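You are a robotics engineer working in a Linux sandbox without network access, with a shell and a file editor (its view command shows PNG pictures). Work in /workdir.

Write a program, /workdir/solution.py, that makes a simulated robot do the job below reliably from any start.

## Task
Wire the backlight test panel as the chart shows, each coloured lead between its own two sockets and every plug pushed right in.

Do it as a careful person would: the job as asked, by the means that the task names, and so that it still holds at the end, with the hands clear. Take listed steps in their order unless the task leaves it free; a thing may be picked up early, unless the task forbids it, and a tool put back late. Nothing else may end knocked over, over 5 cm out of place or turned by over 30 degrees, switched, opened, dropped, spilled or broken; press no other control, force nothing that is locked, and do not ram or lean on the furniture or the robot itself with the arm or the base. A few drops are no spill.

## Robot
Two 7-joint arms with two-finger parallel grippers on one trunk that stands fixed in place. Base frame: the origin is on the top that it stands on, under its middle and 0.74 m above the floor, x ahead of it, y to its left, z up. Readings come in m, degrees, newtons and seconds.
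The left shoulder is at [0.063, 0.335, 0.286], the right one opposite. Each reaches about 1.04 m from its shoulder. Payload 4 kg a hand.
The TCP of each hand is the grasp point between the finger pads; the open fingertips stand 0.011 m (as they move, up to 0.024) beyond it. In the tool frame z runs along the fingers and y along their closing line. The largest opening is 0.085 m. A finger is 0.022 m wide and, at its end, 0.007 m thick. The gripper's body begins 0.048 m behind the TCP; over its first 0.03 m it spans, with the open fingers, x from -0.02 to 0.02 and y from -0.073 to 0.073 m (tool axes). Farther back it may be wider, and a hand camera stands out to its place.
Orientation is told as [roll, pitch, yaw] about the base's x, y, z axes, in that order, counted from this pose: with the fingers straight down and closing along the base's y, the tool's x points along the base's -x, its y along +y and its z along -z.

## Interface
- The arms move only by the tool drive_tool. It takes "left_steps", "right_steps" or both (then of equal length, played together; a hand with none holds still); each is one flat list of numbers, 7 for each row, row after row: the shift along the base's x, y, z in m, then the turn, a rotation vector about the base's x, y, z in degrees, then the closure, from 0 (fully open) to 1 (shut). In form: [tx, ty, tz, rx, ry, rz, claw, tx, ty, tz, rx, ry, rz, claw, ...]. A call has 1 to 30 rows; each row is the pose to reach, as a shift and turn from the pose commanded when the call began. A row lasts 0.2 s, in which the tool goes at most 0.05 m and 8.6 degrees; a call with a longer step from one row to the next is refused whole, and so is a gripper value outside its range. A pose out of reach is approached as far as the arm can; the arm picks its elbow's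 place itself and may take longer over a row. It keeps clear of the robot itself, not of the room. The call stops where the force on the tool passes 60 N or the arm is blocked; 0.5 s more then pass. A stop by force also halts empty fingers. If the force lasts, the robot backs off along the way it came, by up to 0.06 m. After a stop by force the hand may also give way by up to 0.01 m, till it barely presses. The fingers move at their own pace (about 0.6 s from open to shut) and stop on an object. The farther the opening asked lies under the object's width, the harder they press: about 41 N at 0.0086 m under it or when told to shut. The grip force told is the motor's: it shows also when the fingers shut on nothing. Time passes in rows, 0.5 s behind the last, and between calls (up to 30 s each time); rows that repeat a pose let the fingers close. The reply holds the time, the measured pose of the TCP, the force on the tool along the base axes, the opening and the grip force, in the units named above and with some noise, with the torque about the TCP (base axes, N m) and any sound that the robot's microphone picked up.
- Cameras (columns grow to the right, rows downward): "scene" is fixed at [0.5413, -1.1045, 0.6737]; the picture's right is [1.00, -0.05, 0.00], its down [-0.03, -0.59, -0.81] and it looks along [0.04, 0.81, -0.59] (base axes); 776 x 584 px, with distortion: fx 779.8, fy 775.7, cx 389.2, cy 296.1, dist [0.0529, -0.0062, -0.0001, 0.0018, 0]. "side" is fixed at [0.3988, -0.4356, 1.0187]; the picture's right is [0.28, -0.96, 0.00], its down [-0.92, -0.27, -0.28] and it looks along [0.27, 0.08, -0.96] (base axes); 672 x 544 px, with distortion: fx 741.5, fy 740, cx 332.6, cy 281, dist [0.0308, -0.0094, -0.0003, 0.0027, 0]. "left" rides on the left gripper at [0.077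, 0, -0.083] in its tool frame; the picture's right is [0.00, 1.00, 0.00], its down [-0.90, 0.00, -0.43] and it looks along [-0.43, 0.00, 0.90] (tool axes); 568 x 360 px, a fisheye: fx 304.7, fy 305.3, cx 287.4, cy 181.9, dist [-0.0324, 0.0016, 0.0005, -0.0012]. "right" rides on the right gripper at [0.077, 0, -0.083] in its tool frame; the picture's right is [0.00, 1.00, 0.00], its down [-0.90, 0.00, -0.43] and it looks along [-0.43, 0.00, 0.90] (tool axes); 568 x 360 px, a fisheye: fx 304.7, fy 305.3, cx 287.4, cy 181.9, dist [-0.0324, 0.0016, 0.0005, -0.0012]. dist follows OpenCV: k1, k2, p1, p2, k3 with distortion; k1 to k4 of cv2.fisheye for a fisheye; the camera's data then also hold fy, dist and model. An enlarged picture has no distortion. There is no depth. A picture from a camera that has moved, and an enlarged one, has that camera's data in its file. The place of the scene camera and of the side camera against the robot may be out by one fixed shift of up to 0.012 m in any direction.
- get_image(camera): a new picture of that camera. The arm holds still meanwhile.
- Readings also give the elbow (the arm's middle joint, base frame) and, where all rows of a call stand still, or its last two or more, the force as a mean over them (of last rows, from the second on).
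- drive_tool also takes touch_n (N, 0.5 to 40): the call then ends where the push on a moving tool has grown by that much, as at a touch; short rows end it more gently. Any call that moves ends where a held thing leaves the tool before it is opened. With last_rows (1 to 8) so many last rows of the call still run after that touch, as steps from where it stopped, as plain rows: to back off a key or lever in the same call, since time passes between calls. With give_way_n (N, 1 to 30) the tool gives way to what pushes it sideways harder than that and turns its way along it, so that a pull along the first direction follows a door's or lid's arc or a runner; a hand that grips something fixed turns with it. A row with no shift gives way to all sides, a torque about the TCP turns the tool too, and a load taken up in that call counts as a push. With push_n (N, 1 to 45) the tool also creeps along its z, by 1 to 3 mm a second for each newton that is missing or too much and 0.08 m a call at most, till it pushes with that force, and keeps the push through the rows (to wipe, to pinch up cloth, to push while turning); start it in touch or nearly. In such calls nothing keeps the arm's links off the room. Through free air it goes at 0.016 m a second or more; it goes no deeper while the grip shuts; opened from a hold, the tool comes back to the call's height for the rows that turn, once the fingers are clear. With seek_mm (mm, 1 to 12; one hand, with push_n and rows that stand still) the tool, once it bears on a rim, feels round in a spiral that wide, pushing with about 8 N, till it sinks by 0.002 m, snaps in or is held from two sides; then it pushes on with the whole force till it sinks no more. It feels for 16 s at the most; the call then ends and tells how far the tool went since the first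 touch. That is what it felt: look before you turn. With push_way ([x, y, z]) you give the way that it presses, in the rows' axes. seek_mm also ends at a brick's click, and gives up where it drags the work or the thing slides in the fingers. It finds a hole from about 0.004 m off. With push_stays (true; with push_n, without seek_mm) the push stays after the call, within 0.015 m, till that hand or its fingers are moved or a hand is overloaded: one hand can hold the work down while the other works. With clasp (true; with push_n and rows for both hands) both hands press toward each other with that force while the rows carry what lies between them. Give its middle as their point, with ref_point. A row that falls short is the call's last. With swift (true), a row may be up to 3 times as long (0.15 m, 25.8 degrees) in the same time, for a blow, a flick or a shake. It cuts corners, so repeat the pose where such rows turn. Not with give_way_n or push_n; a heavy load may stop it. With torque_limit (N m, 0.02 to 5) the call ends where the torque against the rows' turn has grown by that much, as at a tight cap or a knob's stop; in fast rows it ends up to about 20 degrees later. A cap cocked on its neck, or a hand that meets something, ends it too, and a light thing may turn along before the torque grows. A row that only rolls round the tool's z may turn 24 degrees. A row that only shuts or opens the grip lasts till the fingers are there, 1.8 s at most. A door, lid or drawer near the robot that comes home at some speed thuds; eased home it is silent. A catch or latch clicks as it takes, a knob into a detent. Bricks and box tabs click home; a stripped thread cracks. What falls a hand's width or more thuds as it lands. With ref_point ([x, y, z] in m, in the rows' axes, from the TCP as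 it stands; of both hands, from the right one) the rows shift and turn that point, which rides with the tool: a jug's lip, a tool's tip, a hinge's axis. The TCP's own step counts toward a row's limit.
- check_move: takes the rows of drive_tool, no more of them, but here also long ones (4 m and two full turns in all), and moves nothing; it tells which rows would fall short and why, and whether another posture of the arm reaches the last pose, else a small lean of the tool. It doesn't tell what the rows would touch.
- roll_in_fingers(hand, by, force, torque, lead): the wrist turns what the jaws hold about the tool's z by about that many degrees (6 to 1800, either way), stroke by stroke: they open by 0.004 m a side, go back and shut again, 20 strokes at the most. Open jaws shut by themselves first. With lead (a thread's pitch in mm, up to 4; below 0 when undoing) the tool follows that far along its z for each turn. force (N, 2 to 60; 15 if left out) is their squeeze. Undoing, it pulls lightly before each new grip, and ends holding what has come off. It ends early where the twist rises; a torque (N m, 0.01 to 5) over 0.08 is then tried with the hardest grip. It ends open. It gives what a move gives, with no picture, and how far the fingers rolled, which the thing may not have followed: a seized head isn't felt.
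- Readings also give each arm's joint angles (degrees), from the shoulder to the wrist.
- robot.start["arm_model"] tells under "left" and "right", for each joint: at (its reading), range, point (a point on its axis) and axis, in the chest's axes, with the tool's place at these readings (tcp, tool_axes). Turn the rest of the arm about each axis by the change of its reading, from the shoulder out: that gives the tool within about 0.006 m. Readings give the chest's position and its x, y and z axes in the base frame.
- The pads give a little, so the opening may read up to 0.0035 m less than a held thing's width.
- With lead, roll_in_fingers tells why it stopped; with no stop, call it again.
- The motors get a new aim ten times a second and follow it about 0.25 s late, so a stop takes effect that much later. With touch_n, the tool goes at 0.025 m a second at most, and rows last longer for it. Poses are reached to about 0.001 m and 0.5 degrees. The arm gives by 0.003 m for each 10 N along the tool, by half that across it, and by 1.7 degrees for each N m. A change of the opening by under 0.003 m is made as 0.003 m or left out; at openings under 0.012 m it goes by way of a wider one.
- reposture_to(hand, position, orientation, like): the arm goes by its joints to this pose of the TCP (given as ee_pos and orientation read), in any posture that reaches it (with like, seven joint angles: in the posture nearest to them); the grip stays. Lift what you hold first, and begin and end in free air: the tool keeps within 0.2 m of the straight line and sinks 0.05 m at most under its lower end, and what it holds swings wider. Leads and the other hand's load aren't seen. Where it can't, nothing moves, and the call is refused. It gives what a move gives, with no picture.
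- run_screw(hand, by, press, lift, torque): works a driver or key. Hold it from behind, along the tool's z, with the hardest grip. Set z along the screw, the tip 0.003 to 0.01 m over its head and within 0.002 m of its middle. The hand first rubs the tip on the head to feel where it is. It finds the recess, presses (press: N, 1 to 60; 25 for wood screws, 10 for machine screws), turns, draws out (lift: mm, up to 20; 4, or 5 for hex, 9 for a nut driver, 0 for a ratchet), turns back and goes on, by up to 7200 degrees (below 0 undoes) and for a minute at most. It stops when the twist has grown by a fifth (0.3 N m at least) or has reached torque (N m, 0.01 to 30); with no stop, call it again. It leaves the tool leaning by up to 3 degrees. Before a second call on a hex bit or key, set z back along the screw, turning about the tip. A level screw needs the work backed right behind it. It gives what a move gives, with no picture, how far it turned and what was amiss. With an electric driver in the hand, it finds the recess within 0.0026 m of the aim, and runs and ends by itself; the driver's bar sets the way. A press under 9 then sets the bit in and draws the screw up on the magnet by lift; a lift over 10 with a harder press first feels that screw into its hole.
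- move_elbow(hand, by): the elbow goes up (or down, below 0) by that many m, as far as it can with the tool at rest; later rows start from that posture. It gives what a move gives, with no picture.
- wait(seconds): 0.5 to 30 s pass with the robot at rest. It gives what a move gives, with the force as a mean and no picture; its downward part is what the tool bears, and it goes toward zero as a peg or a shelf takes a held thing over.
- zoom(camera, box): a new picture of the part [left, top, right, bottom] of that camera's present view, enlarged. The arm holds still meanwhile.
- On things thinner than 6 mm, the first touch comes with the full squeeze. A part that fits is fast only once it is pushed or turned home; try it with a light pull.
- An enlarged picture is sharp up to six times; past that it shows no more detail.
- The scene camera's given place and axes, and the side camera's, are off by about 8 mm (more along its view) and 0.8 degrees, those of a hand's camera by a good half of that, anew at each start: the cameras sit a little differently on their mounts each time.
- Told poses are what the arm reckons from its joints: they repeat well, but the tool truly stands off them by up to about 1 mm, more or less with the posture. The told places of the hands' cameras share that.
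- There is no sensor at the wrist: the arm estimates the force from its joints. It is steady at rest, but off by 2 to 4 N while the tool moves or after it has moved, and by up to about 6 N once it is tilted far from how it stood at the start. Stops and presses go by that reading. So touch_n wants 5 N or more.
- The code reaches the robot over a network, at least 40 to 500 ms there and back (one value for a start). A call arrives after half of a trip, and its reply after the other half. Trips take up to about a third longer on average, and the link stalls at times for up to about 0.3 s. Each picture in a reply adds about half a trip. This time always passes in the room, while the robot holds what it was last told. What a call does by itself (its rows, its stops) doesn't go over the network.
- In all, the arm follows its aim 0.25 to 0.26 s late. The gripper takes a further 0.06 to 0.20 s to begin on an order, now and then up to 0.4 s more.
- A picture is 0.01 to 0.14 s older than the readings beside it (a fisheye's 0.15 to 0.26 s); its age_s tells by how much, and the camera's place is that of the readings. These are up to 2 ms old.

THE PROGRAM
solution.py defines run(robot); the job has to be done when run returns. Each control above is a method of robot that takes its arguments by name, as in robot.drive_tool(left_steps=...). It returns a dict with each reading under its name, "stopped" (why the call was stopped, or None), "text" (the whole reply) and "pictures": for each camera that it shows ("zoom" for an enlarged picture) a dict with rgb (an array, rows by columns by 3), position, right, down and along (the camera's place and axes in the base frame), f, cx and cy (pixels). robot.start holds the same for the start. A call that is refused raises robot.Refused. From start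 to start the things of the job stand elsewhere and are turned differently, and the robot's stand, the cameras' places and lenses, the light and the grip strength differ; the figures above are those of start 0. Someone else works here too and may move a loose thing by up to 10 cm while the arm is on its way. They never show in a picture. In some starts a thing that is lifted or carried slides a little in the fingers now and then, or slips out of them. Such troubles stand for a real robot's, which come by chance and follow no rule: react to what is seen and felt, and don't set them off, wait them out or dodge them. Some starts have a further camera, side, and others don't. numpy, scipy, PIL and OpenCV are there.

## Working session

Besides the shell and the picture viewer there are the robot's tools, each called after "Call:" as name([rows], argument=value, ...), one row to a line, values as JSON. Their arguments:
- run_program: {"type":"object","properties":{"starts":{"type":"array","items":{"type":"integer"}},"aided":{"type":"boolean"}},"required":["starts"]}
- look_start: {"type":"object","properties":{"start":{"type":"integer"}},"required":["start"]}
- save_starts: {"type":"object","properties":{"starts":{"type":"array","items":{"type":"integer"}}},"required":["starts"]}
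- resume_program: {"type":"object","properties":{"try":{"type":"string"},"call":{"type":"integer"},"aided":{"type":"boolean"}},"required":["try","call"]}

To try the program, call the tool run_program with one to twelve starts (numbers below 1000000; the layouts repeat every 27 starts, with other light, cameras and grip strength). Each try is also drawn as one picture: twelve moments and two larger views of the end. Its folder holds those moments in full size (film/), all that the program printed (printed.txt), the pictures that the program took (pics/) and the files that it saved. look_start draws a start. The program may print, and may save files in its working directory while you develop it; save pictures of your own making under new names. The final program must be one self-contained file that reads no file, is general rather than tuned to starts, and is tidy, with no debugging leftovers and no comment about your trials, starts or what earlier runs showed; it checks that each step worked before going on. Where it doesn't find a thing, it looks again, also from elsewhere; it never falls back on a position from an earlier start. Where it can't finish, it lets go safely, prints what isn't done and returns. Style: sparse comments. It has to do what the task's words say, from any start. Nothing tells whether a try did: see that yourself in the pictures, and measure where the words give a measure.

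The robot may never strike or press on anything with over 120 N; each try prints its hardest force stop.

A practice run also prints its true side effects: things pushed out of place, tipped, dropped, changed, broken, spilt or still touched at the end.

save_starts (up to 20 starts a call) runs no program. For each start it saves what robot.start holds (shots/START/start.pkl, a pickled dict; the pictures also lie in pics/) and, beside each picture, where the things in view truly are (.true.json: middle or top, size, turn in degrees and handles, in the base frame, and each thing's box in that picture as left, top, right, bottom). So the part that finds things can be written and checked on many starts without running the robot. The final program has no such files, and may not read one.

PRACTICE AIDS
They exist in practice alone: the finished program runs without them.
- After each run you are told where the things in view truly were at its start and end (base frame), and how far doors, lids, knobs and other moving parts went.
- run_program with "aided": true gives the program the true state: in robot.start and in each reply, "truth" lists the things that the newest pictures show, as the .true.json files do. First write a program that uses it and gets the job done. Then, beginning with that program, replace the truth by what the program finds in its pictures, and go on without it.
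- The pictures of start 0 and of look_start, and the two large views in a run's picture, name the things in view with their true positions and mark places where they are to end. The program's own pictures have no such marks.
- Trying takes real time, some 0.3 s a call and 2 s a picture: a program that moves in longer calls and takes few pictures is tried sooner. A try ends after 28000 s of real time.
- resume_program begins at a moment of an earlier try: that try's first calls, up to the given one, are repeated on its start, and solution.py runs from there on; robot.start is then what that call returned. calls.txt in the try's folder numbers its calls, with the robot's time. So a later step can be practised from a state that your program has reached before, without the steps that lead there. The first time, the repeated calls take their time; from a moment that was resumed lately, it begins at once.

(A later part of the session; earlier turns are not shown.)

```bash
cd /workdir && cat -n src.py | sed -n 1,450p
```

```text
     1	"""Wires the backlight test panel as its chart shows.
     2	
     3	The right hand's camera is calibrated on the sockets, reads the chart and finds the plugs.
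     4	Each plug is gripped at a slant where it lies, turned upright and pushed in from the front.
     5	"""
     6	import itertools
     7	
     8	import cv2
     9	import numpy as np
    10	from scipy import ndimage
    11	from scipy.optimize import least_squares
    12	from scipy.spatial.transform import Rotation
    13	
    14	X, Y, UP = np.eye(3)
    15	FINGERS_DOWN = np.diag([-1.0, 1.0, -1.0])
    16	FULL_OPENING = 0.085
    17	FINGER_TIP, FINGER_HALF = 0.024, 0.011
    18	WRIST_BACK, WRIST_REACH = 0.31, (0.26, 0.715)
    19	
    20	# Panel frame: origin on the table under the middle of the socket row, x along it, y to the back.
    21	MODULE_X = (-0.15, -0.05, 0.05, 0.15)
    22	MODULE_RGB = np.array([(65, 65, 67), (144, 143, 141), (244, 235, 201), (70, 115, 167)], float)
    23	SOCKET_X = [middle + side for middle in MODULE_X for side in (-0.022, 0.022)]
    24	PANEL_TOP = 0.042
    25	BOARD = ((-0.205, -0.032, 0.0), (0.205, 0.092, 0.012))
    26	MODULES = ((-0.194, -0.022, 0.0), (0.194, 0.082, PANEL_TOP))
    27	FITTINGS = ((-0.14, 0.045, 0.0), (-0.015, 0.075, 0.06))
    28	BEHIND = ((-0.33, 0.11, 0.0), (0.33, 0.4, 0.27))
    29	
    30	# Plug frame: origin where the pin leaves the body, z along the pin.
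    31	PIN, BODY, BOOT, BODY_HALF = 0.0165, 0.030, 0.0105, 0.006
    32	GRIP_BACK = 0.0265
    33	LEAD_SPAN = 0.24
    34	
    35	HUES = {"red": (-18, 14, 0.45), "yellow": (40, 64, 0.5),
    36	        "green": (105, 160, 0.33), "blue": (219, 240, 0.42)}
    37	
    38	
    39	class Setback(Exception):
    40	    """A step did not work; the job may go on after a new look."""
    41	
    42	
    43	# ---------------------------------------------------------------- geometry
    44	
    45	def unit(v):
    46	    return np.asarray(v, float) / np.linalg.norm(v)
    47	
    48	
    49	def turn(axis, degrees):
    50	    return Rotation.from_rotvec(np.asarray(axis) * degrees, degrees=True).as_matrix()
    51	
    52	
    53	def axes(z, x):
    54	    """Rotation whose z is as given and whose x is as near as can be to the given one."""
    55	    z = unit(z)
    56	    x = unit(x - (x @ z) * z)
    57	    return np.column_stack([x, np.cross(z, x), z])
    58	
    59	
    60	def lattice(low, high, step):
    61	    ticks = [np.linspace(a, b, int(np.ceil((b - a) / step - 1e-6)) + 1) for a, b in zip(low, high)]
    62	    return np.stack(np.meshgrid(*ticks, indexing="ij"), -1)
    63	
    64	
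    65	def gap_to_box(points, box):
    66	    return np.maximum(np.subtract(box[0], points), np.subtract(points, box[1])).max(-1)
    67	
    68	
    69	class Pose:
    70	    def __init__(self, p=(0, 0, 0), R=np.eye(3)):
    71	        self.p, self.R = np.array(p, float), R
    72	        self.x, self.y, self.z = R.T
    73	
    74	    def __matmul__(self, other):
    75	        return Pose(self(other.p), self.R @ other.R)
    76	
    77	    def __call__(self, points):
    78	        return np.asarray(points) @ self.R.T + self.p
    79	
    80	    def local(self, points):
    81	        return (np.asarray(points) - self.p) @ self.R
    82	
    83	    def inverse(self):
    84	        return Pose(-self.p @ self.R, self.R.T)
    85	
    86	    def shifted(self, by):
    87	        return Pose(self.p + by, self.R)
    88	
    89	    def nudged(self, six):
    90	        return self @ Pose(six[:3], cv2.Rodrigues(np.array(six[3:6], float))[0])
    91	
    92	
    93	def flat_pose(x, y, degrees):
    94	    return Pose((x, y, 0), turn(UP, degrees))
    95	
    96	
    97	def heading(pose):
    98	    return np.degrees(np.arctan2(pose.x[1], pose.x[0]))
    99	
   100	
   101	def middle_of(plug):
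   102	    return plug((0, 0, -BODY / 2))
   103	
   104	
   105	def steps(start, goal, shift, degrees, long_way=False):
   106	    """Poses along a straight line; the tool swings the shortest way and rolls either way round."""
   107	    normal = np.cross(start.z, goal.z) + 1e-12
   108	    swing = np.degrees(np.arctan2(np.linalg.norm(normal), start.z @ goal.z))
   109	    rest = (turn(unit(normal), swing) @ start.R).T @ goal.R
   110	    roll = np.degrees(np.arctan2(rest[1, 0], rest[0, 0]))
   111	    if long_way:
   112	        roll -= np.copysign(360, roll)
   113	    count = max(np.linalg.norm(goal.p - start.p) / shift, np.hypot(swing, roll) / degrees, 1)
   114	    return [Pose(start.p + t * (goal.p - start.p),
   115	                 turn(unit(normal), t * swing) @ start.R @ turn(UP, t * roll))
   116	            for t in np.linspace(0, 1, int(np.ceil(count)) + 1)[1:]]
   117	
   118	
   119	def grip_pose(slant, depth):
   120	    """The tool in the plug's frame: slant to the pin, lowest finger corner depth past its axis."""
   121	    R = axes(turn(Y, -slant) @ UP, -UP)
   122	    return Pose((-depth, 0, -GRIP_BACK) - R @ (FINGER_HALF, 0, FINGER_TIP), R)
   123	
   124	
   125	def hand_points(opening):
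   126	    """Points that fill the gripper, its camera and the wrist, in the tool's frame."""
   127	    pad = opening / 2
   128	    boxes = [((-0.011, pad, -0.014), (0.011, pad + 0.007, FINGER_TIP), 0.007),
   129	             ((-0.008, pad, -0.018), (0.008, pad + 0.013, 0.014), 0.013),
   130	             ((-0.014, pad, -0.04), (0.014, pad + 0.032, -0.02), 0.016),
   131	             ((-0.02, 0, -0.09), (0.02, 0.068, -0.055), 0.024),
   132	             ((-0.056, 0, -0.125), (0.1, 0.016, -0.086), 0.02),
   133	             ((-0.04, 0, -0.18), (0.085, 0.045, -0.125), 0.03)]
   134	    half = np.vstack([lattice(*box).reshape(-1, 3) for box in boxes])
   135	    return np.vstack([half, half * (1, -1, 1)])
   136	
   137	
   138	# ---------------------------------------------------------------- pictures
   139	
   140	class View:
   141	    def __init__(self, picture, mount_error=np.zeros(6), white=np.ones(3)):
   142	        self.data, self.white = picture, white
   143	        self.rgb = np.asarray(picture["rgb"], np.float32)
   144	        told_axes = np.column_stack([picture[key] for key in ("right", "down", "along")])
   145	        self.told = Pose(picture["position"], Rotation.from_matrix(told_axes).as_matrix())
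   146	        self.pose = self.told.nudged(mount_error)
   147	        self.f = picture["f"]
   148	        self.centre = np.array([picture["cx"], picture["cy"]])
   149	        self._masks, self._edges = {}, {}
   150	
   151	    def image_of(self, local):
   152	        xy = local[..., :2] / np.maximum(local[..., 2:], 1e-3)
   153	        r = np.linalg.norm(xy, axis=-1, keepdims=True) + 1e-12
   154	        if "dist" in self.data:
   155	            k1, k2 = self.data["dist"][:2]
   156	            t = np.arctan(r) if self.data.get("model") == "fisheye" else np.minimum(r, 1.5)
   157	            xy = xy * t * (1 + k1 * t ** 2 + k2 * t ** 4) / r
   158	        return self.centre + xy * (self.f, self.data.get("fy", self.f))
   159	
   160	    def project(self, points):
   161	        return self.image_of(self.pose.local(points))
   162	
   163	    def ray(self, pixel):
   164	        return unit(self.pose.R @ np.append((pixel - self.centre) / self.f, 1))
   165	
   166	    def at_height(self, pixel, z):
   167	        ray = self.ray(pixel)
   168	        return self.pose.p + ray * (z - self.pose.p[2]) / ray[2]
   169	
   170	    def pixel_size(self, point):
   171	        return self.pose.local(point)[2] / self.f
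   172	
   173	    def sample(self, points, image=None):
   174	        """The picture's values at a two-dimensional array of points."""
   175	        pixels = self.project(points).astype(np.float32)
   176	        return cv2.remap(self.rgb if image is None else image, pixels, None, cv2.INTER_LINEAR)
   177	
   178	    def mask(self, colour):
   179	        if not self._masks:
   180	            smooth = cv2.GaussianBlur(self.rgb / np.float32(255 * self.white), (0, 0), 0.7)
   181	            hue, saturation, value = cv2.split(cv2.cvtColor(smooth, cv2.COLOR_RGB2HSV))
   182	            for name, (low, high, least) in HUES.items():
   183	                found = ((hue - low) % 360 < high - low) & (saturation > least) & (value > 0.13)
   184	                self._masks[name] = cv2.medianBlur(found.astype(np.uint8), 3)
   185	        return self._masks[colour]
   186	
   187	    def edge_distance(self, colour, near):
   188	        """Pixels to the colour's outline, negative inside; cords that cross it are bridged."""
   189	        if colour not in self._edges:
   190	            size = int(0.007 / self.pixel_size(near)) | 1
   191	            closed = cv2.morphologyEx(self.mask(colour), cv2.MORPH_CLOSE, np.ones((size, size)))
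   192	            others = sum(self.mask(name) for name in HUES if name != colour)
   193	            mask = self.mask(colour) | (closed & cv2.dilate(others, np.ones((5, 5))))
   194	            _, labels, stats, _ = cv2.connectedComponentsWithStats(1 - mask, connectivity=4)
   195	            mask[(stats[:, cv2.CC_STAT_AREA] < size ** 2)[labels]] = 1
   196	            outside, inside = (cv2.distanceTransform(m, cv2.DIST_L2, 5) for m in (1 - mask, mask))
   197	            self._edges[colour] = cv2.GaussianBlur(outside - inside + mask - 0.5, (0, 0), 1)
   198	        return self._edges[colour]
   199	
   200	
   201	def find_panel(view):
   202	    """The likeliest rough pose of the panel in a picture, and how well it matches."""
   203	    step = 0.004
   204	    patch = lattice((-0.192, -0.02, PANEL_TOP), (0.192, 0.08, PANEL_TOP), step)[:, :, 0]
   205	    x, y = patch[..., 0], patch[..., 1]
   206	    looks = np.full(patch.shape, 70, np.float32)
   207	    for middle, rgb in zip(MODULE_X, MODULE_RGB):
   208	        looks[abs(x - middle) < 0.044] = rgb
   209	        looks[np.hypot(x - middle + 0.022, y) < 0.0075] = (200, 60, 55)
   210	        looks[np.hypot(x - middle - 0.022, y) < 0.0075] = 65
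   211	    looks[(abs(y - 0.06) < 0.009) & ((x > 0.107) | (abs(x + 0.05) < 0.03))] = 235
   212	    looks = cv2.GaussianBlur(looks, (0, 0), 0.8)
   213	
   214	    def match(about, reach):
   215	        area = about(lattice((-reach, -reach, PANEL_TOP), (reach, reach, PANEL_TOP), step)[:, :, 0])
   216	        seen = view.sample(area)
   217	        scores = cv2.matchTemplate(vivid(seen), vivid(looks), cv2.TM_CCOEFF_NORMED)
   218	        i, j = np.unravel_index(scores.argmax(), scores.shape)
   219	        return scores[i, j], Pose(area[i, j] - about.R @ patch[0, 0], about.R)
   220	
   221	    def vivid(rgb):
   222	        return rgb - 0.65 * rgb.mean(-1, keepdims=True)
   223	
   224	    def best(matches):
   225	        return max(matches, key=lambda found: found[0])
   226	
   227	    _, pose = best(match(flat_pose(0.55, -0.25, angle), 0.6) for angle in range(-180, 1, 8))
   228	    return best(match(flat_pose(*pose.p[:2], heading(pose) + more), 0.24) for more in range(-6, 7))
   229	
   230	
   231	def find_socket(view, panel, index, reach):
   232	    """The middle of an empty socket, by its silver ring, within reach of where it should be."""
   233	    step, half = 0.00025, 20
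   234	    spot = np.array([SOCKET_X[index], 0, PANEL_TOP])
   235	    radius = step * np.hypot(*np.mgrid[-half:half + 1, -half:half + 1])
   236	    looks = np.where(abs(radius - 0.0027) < 0.0004, 200, 60).astype(np.float32)
   237	    looks = cv2.GaussianBlur(looks, (0, 0), max(0.8 * view.pixel_size(panel(spot)) / step, 1))
   238	    margin = np.array([1, 1, 0]) * (reach + half * step)
   239	    area = panel(lattice(spot - margin, spot + margin, step)[:, :, 0])
   240	    seen = cv2.GaussianBlur(view.sample(area)[..., 1], (0, 0), 0.7)
   241	    scores = cv2.matchTemplate(seen, looks, cv2.TM_CCOEFF_NORMED)
   242	    i, j = np.unravel_index(scores.argmax(), scores.shape)
   243	    return area[i + half, j + half] if scores[i, j] > 0.68 else None
   244	
   245	
   246	def socket_sightings(views, panel, indices, reach):
   247	    found = [(view, k, find_socket(view, panel, k, reach)) for view in views for k in indices]
   248	    return [sighting for sighting in found if sighting[2] is not None]
   249	
   250	
   251	def fit_panel(panel, sightings):
   252	    spots = np.array([(SOCKET_X[k], 0, PANEL_TOP) for _, k, _ in sightings])
   253	    seen = np.array([point for _, _, point in sightings])
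   254	
   255	    def moved(v):
   256	        return panel @ flat_pose(v[0] / 1000, v[1] / 1000, v[2])
   257	
   258	    def misfit(v):
   259	        return np.append(1000 * (moved(v)(spots) - seen), v * (0.02, 0.02, 0.1))
   260	
   261	    return moved(least_squares(misfit, np.zeros(3), loss="soft_l1").x)
   262	
   263	
   264	def calibrate(panel, sightings):
   265	    """The hand camera's error on its mount, the panel's pose, and the misfit left in mm."""
   266	    pixels = [view.project(point) for view, _, point in sightings]
   267	
   268	    def unpack(v):
   269	        return v[:6] / 1000, panel @ flat_pose(v[6] / 1000, v[7] / 1000, v[8])
   270	
   271	    def misfit(v):
   272	        error, pose = unpack(v)
   273	        out = [v[:6] * np.repeat([0.05, 0.03], 3)]
   274	        for (view, k, point), pixel in zip(sightings, pixels):
   275	            local = view.told.nudged(error).local(pose((SOCKET_X[k], 0, PANEL_TOP)))
   276	            out.append((view.image_of(local) - pixel) * view.pixel_size(point) * 1000)
   277	        return np.concatenate(out)
   278	
   279	    fit = least_squares(misfit, np.zeros(9), loss="soft_l1", f_scale=0.4)
   280	    return (*unpack(fit.x), np.median(abs(fit.fun)))
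   281	
   282	
   283	def thick_parts(view, colour, near, radius):
   284	    """The two end pixels of each patch of the colour that a disc of this radius fits into."""
   285	    cores = view.edge_distance(colour, near) < -radius / view.pixel_size(near)
   286	    labels, count = ndimage.label(cores, np.ones((3, 3)))
   287	    for label in range(1, count + 1):
   288	        pixels = np.argwhere(labels == label)[:, ::-1]
   289	        if len(pixels) > 3:
   290	            middle = pixels.mean(0)
   291	            way = np.linalg.eigh(np.cov(pixels.T))[1][:, 1]
   292	            along = (pixels - middle) @ way
   293	            yield np.array([middle + along.min() * way, middle + along.max() * way])
   294	
   295	
   296	def read_chart(view, near):
   297	    """The colour that the chart shows at each socket, or None."""
   298	    size = view.pixel_size(near)
   299	    dots = [(ends.mean(0), colour) for colour in HUES
   300	            for ends in thick_parts(view, colour, near, 0.0055)
   301	            if np.linalg.norm(ends[1] - ends[0]) * size < 0.016]
   302	    dots.sort(key=lambda dot: dot[0][0])
   303	    for (first, _), (last, _) in itertools.combinations(dots, 2):
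   304	        across = unit(last - first)[::-1] * (1, -1)
   305	        row = [dot for dot in dots if abs((dot[0] - first) @ across) * size < 0.004]
   306	        if sorted(colour for _, colour in row) != sorted(2 * list(HUES)):
   307	            continue
   308	        pixels = np.array([pixel for pixel, _ in row])
   309	        gaps = np.linalg.norm(np.diff(pixels, axis=0), axis=1)
   310	        if gaps.max() > 2 * gaps.min():
   311	            continue
   312	        between = ((pixels[0::2] + pixels[1::2]) / 2).astype(int)
   313	        boxes = cv2.blur(view.rgb, (5, 5))[between[:, 1], between[:, 0]] / view.white
   314	        boxes *= MODULE_RGB.mean() / boxes.mean()
   315	        order = min(itertools.permutations(range(4)),
   316	                    key=lambda picks: np.linalg.norm(boxes[list(picks)] - MODULE_RGB))
   317	        return [row[2 * box + side][1] for box in order for side in (0, 1)]
   318	    return None
   319	
   320	
   321	def plug_shape():
   322	    """Surface points of the plug's two convex parts: the rounded body and the boot."""
   323	    rounding = 0.0015
   324	    ball = np.array([unit(v) for v in itertools.product((-1, 0, 1), repeat=3) if any(v)])
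   325	    flat = BODY_HALF - rounding
   326	    corners = itertools.product((-flat, flat), (-flat, flat), (-rounding, rounding - BODY))
   327	    ring = np.array([turn(UP, angle) @ X for angle in range(0, 360, 20)])
   328	    return (np.vstack([corner + rounding * ball for corner in corners]),
   329	            np.vstack([0.0043 * ring - BODY * UP, 0.0028 * ring - (BODY + BOOT) * UP]))
   330	
   331	
   332	PLUG_SHAPE = plug_shape()
   333	
   334	
   335	def plug_outline(view, plug):
   336	    """Evenly spread points of the plug, in its frame, that lie on its outline in the view."""
   337	    size = view.pixel_size(plug.p)
   338	    rims, hulls = [], []
   339	    for part in PLUG_SHAPE:
   340	        pixels = view.project(plug(part)).astype(np.float32)
   341	        loop = cv2.convexHull(pixels, returnPoints=False).ravel()
   342	        hulls.append(pixels[loop])
   343	        loop = np.append(loop, loop[0])
   344	        run = np.append(0, np.linalg.norm(np.diff(pixels[loop], axis=0), axis=1).cumsum())
   345	        ticks = np.arange(0, run[-1], 0.001 / size)
   346	        rims.append(np.column_stack([np.interp(ticks, run, c) for c in part[loop].T]))
   347	    return np.array([point for rim, other in zip(rims, hulls[::-1])
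   348	                     for point, pixel in zip(rim, view.project(plug(rim)))
   349	                     if point[2] > 0.0005 - BODY - BOOT
   350	                     and cv2.pointPolygonTest(other, tuple(pixel), False) < 0])
   351	
   352	
   353	def fit_plug(views, colour, guess, slack):
   354	    """Fits the plug's outline to the views. Slack is in mm and degrees, along and about its axes.
   355	
   356	    Gives the pose and the share of the outline that the pictures bear out.
   357	    """
   358	    scale = np.multiply(slack, np.repeat([0.001, np.pi / 180], 3))
   359	    to_middle = Pose(-UP * BODY / 2)
   360	
   361	    def posed(v):
   362	        return (guess @ to_middle).nudged(v * scale) @ to_middle.inverse()
   363	
   364	    def off_edge(v):
   365	        plug = posed(v)
   366	        return np.concatenate([
   367	            1000 * view.pixel_size(guess.p) * ndimage.map_coordinates(
   368	                view.edge_distance(colour, guess.p), view.project(plug(rim)).T[::-1],
   369	                output=float, order=1, mode="nearest")
   370	            for view, rim in zip(views, rims)])
   371	
   372	    v = np.zeros(6)
   373	    for softness in (4, 2, 1, 0.5, 0.3):
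   374	        rims = [plug_outline(view, posed(v)) for view in views]
   375	        for _ in range(4):
   376	            off = off_edge(v)
   377	            slopes = np.column_stack([(off_edge(v + 0.01 * e) - off) / 0.01 for e in np.eye(6)])
   378	            weighted = slopes.T / (1 + (off / softness) ** 2)
   379	            change = np.linalg.solve(weighted @ slopes + 0.3 * np.eye(6), weighted @ off + 0.3 * v)
   380	            v -= change / max(1, abs(change).max())
   381	    return posed(v), np.mean(abs(off_edge(v)) < 0.45 + 700 * views[0].pixel_size(guess.p))
   382	
   383	
   384	def plug_along(middle, way):
   385	    return Pose(middle + unit(way) * BODY / 2, axes(way, UP + 1e-3 * X))
   386	
   387	
   388	def best_fit(views, colour, guesses, slack):
   389	    fits = [fit_plug(views, colour, guess, slack) for guess in guesses]
   390	    return max(fits, key=lambda fit: fit[1], default=(None, 0))
   391	
   392	
   393	def spot_plugs(views, colour, near):
   394	    """Rough poses of the plugs of a colour, taken to lie on the table; the clearest come first."""
   395	    fits = []
   396	    for view in views:
   397	        for ends in thick_parts(view, colour, near, 0.0042):
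   398	            a, b = (view.at_height(pixel, BODY_HALF) for pixel in ends)
   399	            if np.linalg.norm(b - a) < 0.05:
   400	                guesses = [plug_along((a + b) / 2, way) for way in (b - a, a - b)]
   401	                fits.append(best_fit([view], colour, guesses, (4, 6, 6, 20, 10, 20)))
   402	    plugs = []
   403	    for plug, share in sorted(fits, key=lambda fit: -fit[1]):
   404	        apart = all(np.linalg.norm(middle_of(plug) - middle_of(other)) > 0.011 for other in plugs)
   405	        if share > 0.5 and apart:
   406	            plugs.append(plug)
   407	    return plugs
   408	
   409	
   410	def crossing(views, pixels):
   411	    """The point nearest to the rays through the pixels, and how far it misses them."""
   412	    rays = [view.ray(pixel) for view, pixel in zip(views, pixels)]
   413	    across = [np.eye(3) - np.outer(ray, ray) for ray in rays]
   414	    point = np.linalg.solve(sum(across), sum(a @ view.pose.p for a, view in zip(across, views)))
   415	    return point, np.linalg.norm(across[0] @ (point - views[0].pose.p))
   416	
   417	
   418	def locate_plug(views, colour, near):
   419	    """The full pose of the plug that two views show nearest to a place, or None."""
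   420	    found = []
   421	    parts = [list(thick_parts(view, colour, near, 0.0045)) for view in views]
   422	    for first, second in itertools.product(*parts):
   423	        middle, miss = crossing(views, [first.mean(0), second.mean(0)])
   424	        if miss > 0.005 or not -0.02 < middle[2] < 0.12:
   425	            continue
   426	        guesses = []
   427	        for ends in (second, second[::-1]):
   428	            a, b = (crossing(views, pair)[0] for pair in zip(first, ends))
   429	            guesses += [plug_along(middle, way) @ Pose(R=turn(UP, roll))
   430	                        for way in (b - a, a - b) for roll in (-20, 20)]
   431	        plug, share = best_fit(views, colour, guesses, (6, 6, 6, 20, 20, 30))
   432	        if share > 0.62:
   433	            found.append(plug)
   434	    return min(found, key=lambda plug: np.linalg.norm(middle_of(plug) - near), default=None)
   435	
   436	
   437	def clutter_near(views, colour, plug):
   438	    """Points round a plug that may be taken up by cords or other plugs."""
   439	    middle = middle_of(plug)
   440	    low = np.maximum(middle - (0.036, 0.036, 0.015), (-np.inf, -np.inf, 0.001))
   441	    points = lattice(low, middle + (0.036, 0.036, 0.02), 0.0015)
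   442	    points = points.reshape(len(points), -1, 3)
   443	    seen = {name: np.array([view.sample(points, view.mask(name)) > 0 for view in views])
   444	            for name in HUES}
   445	    taken = seen[colour].all(0) & (np.linalg.norm(plug.local(points)[..., :2], axis=-1) > 0.013)
   446	    for name in set(HUES) - {colour}:
   447	        taken |= seen[name].any(0) & (seen[name] | seen[colour]).all(0)
   448	    return points[taken]
   449	
   450	
```

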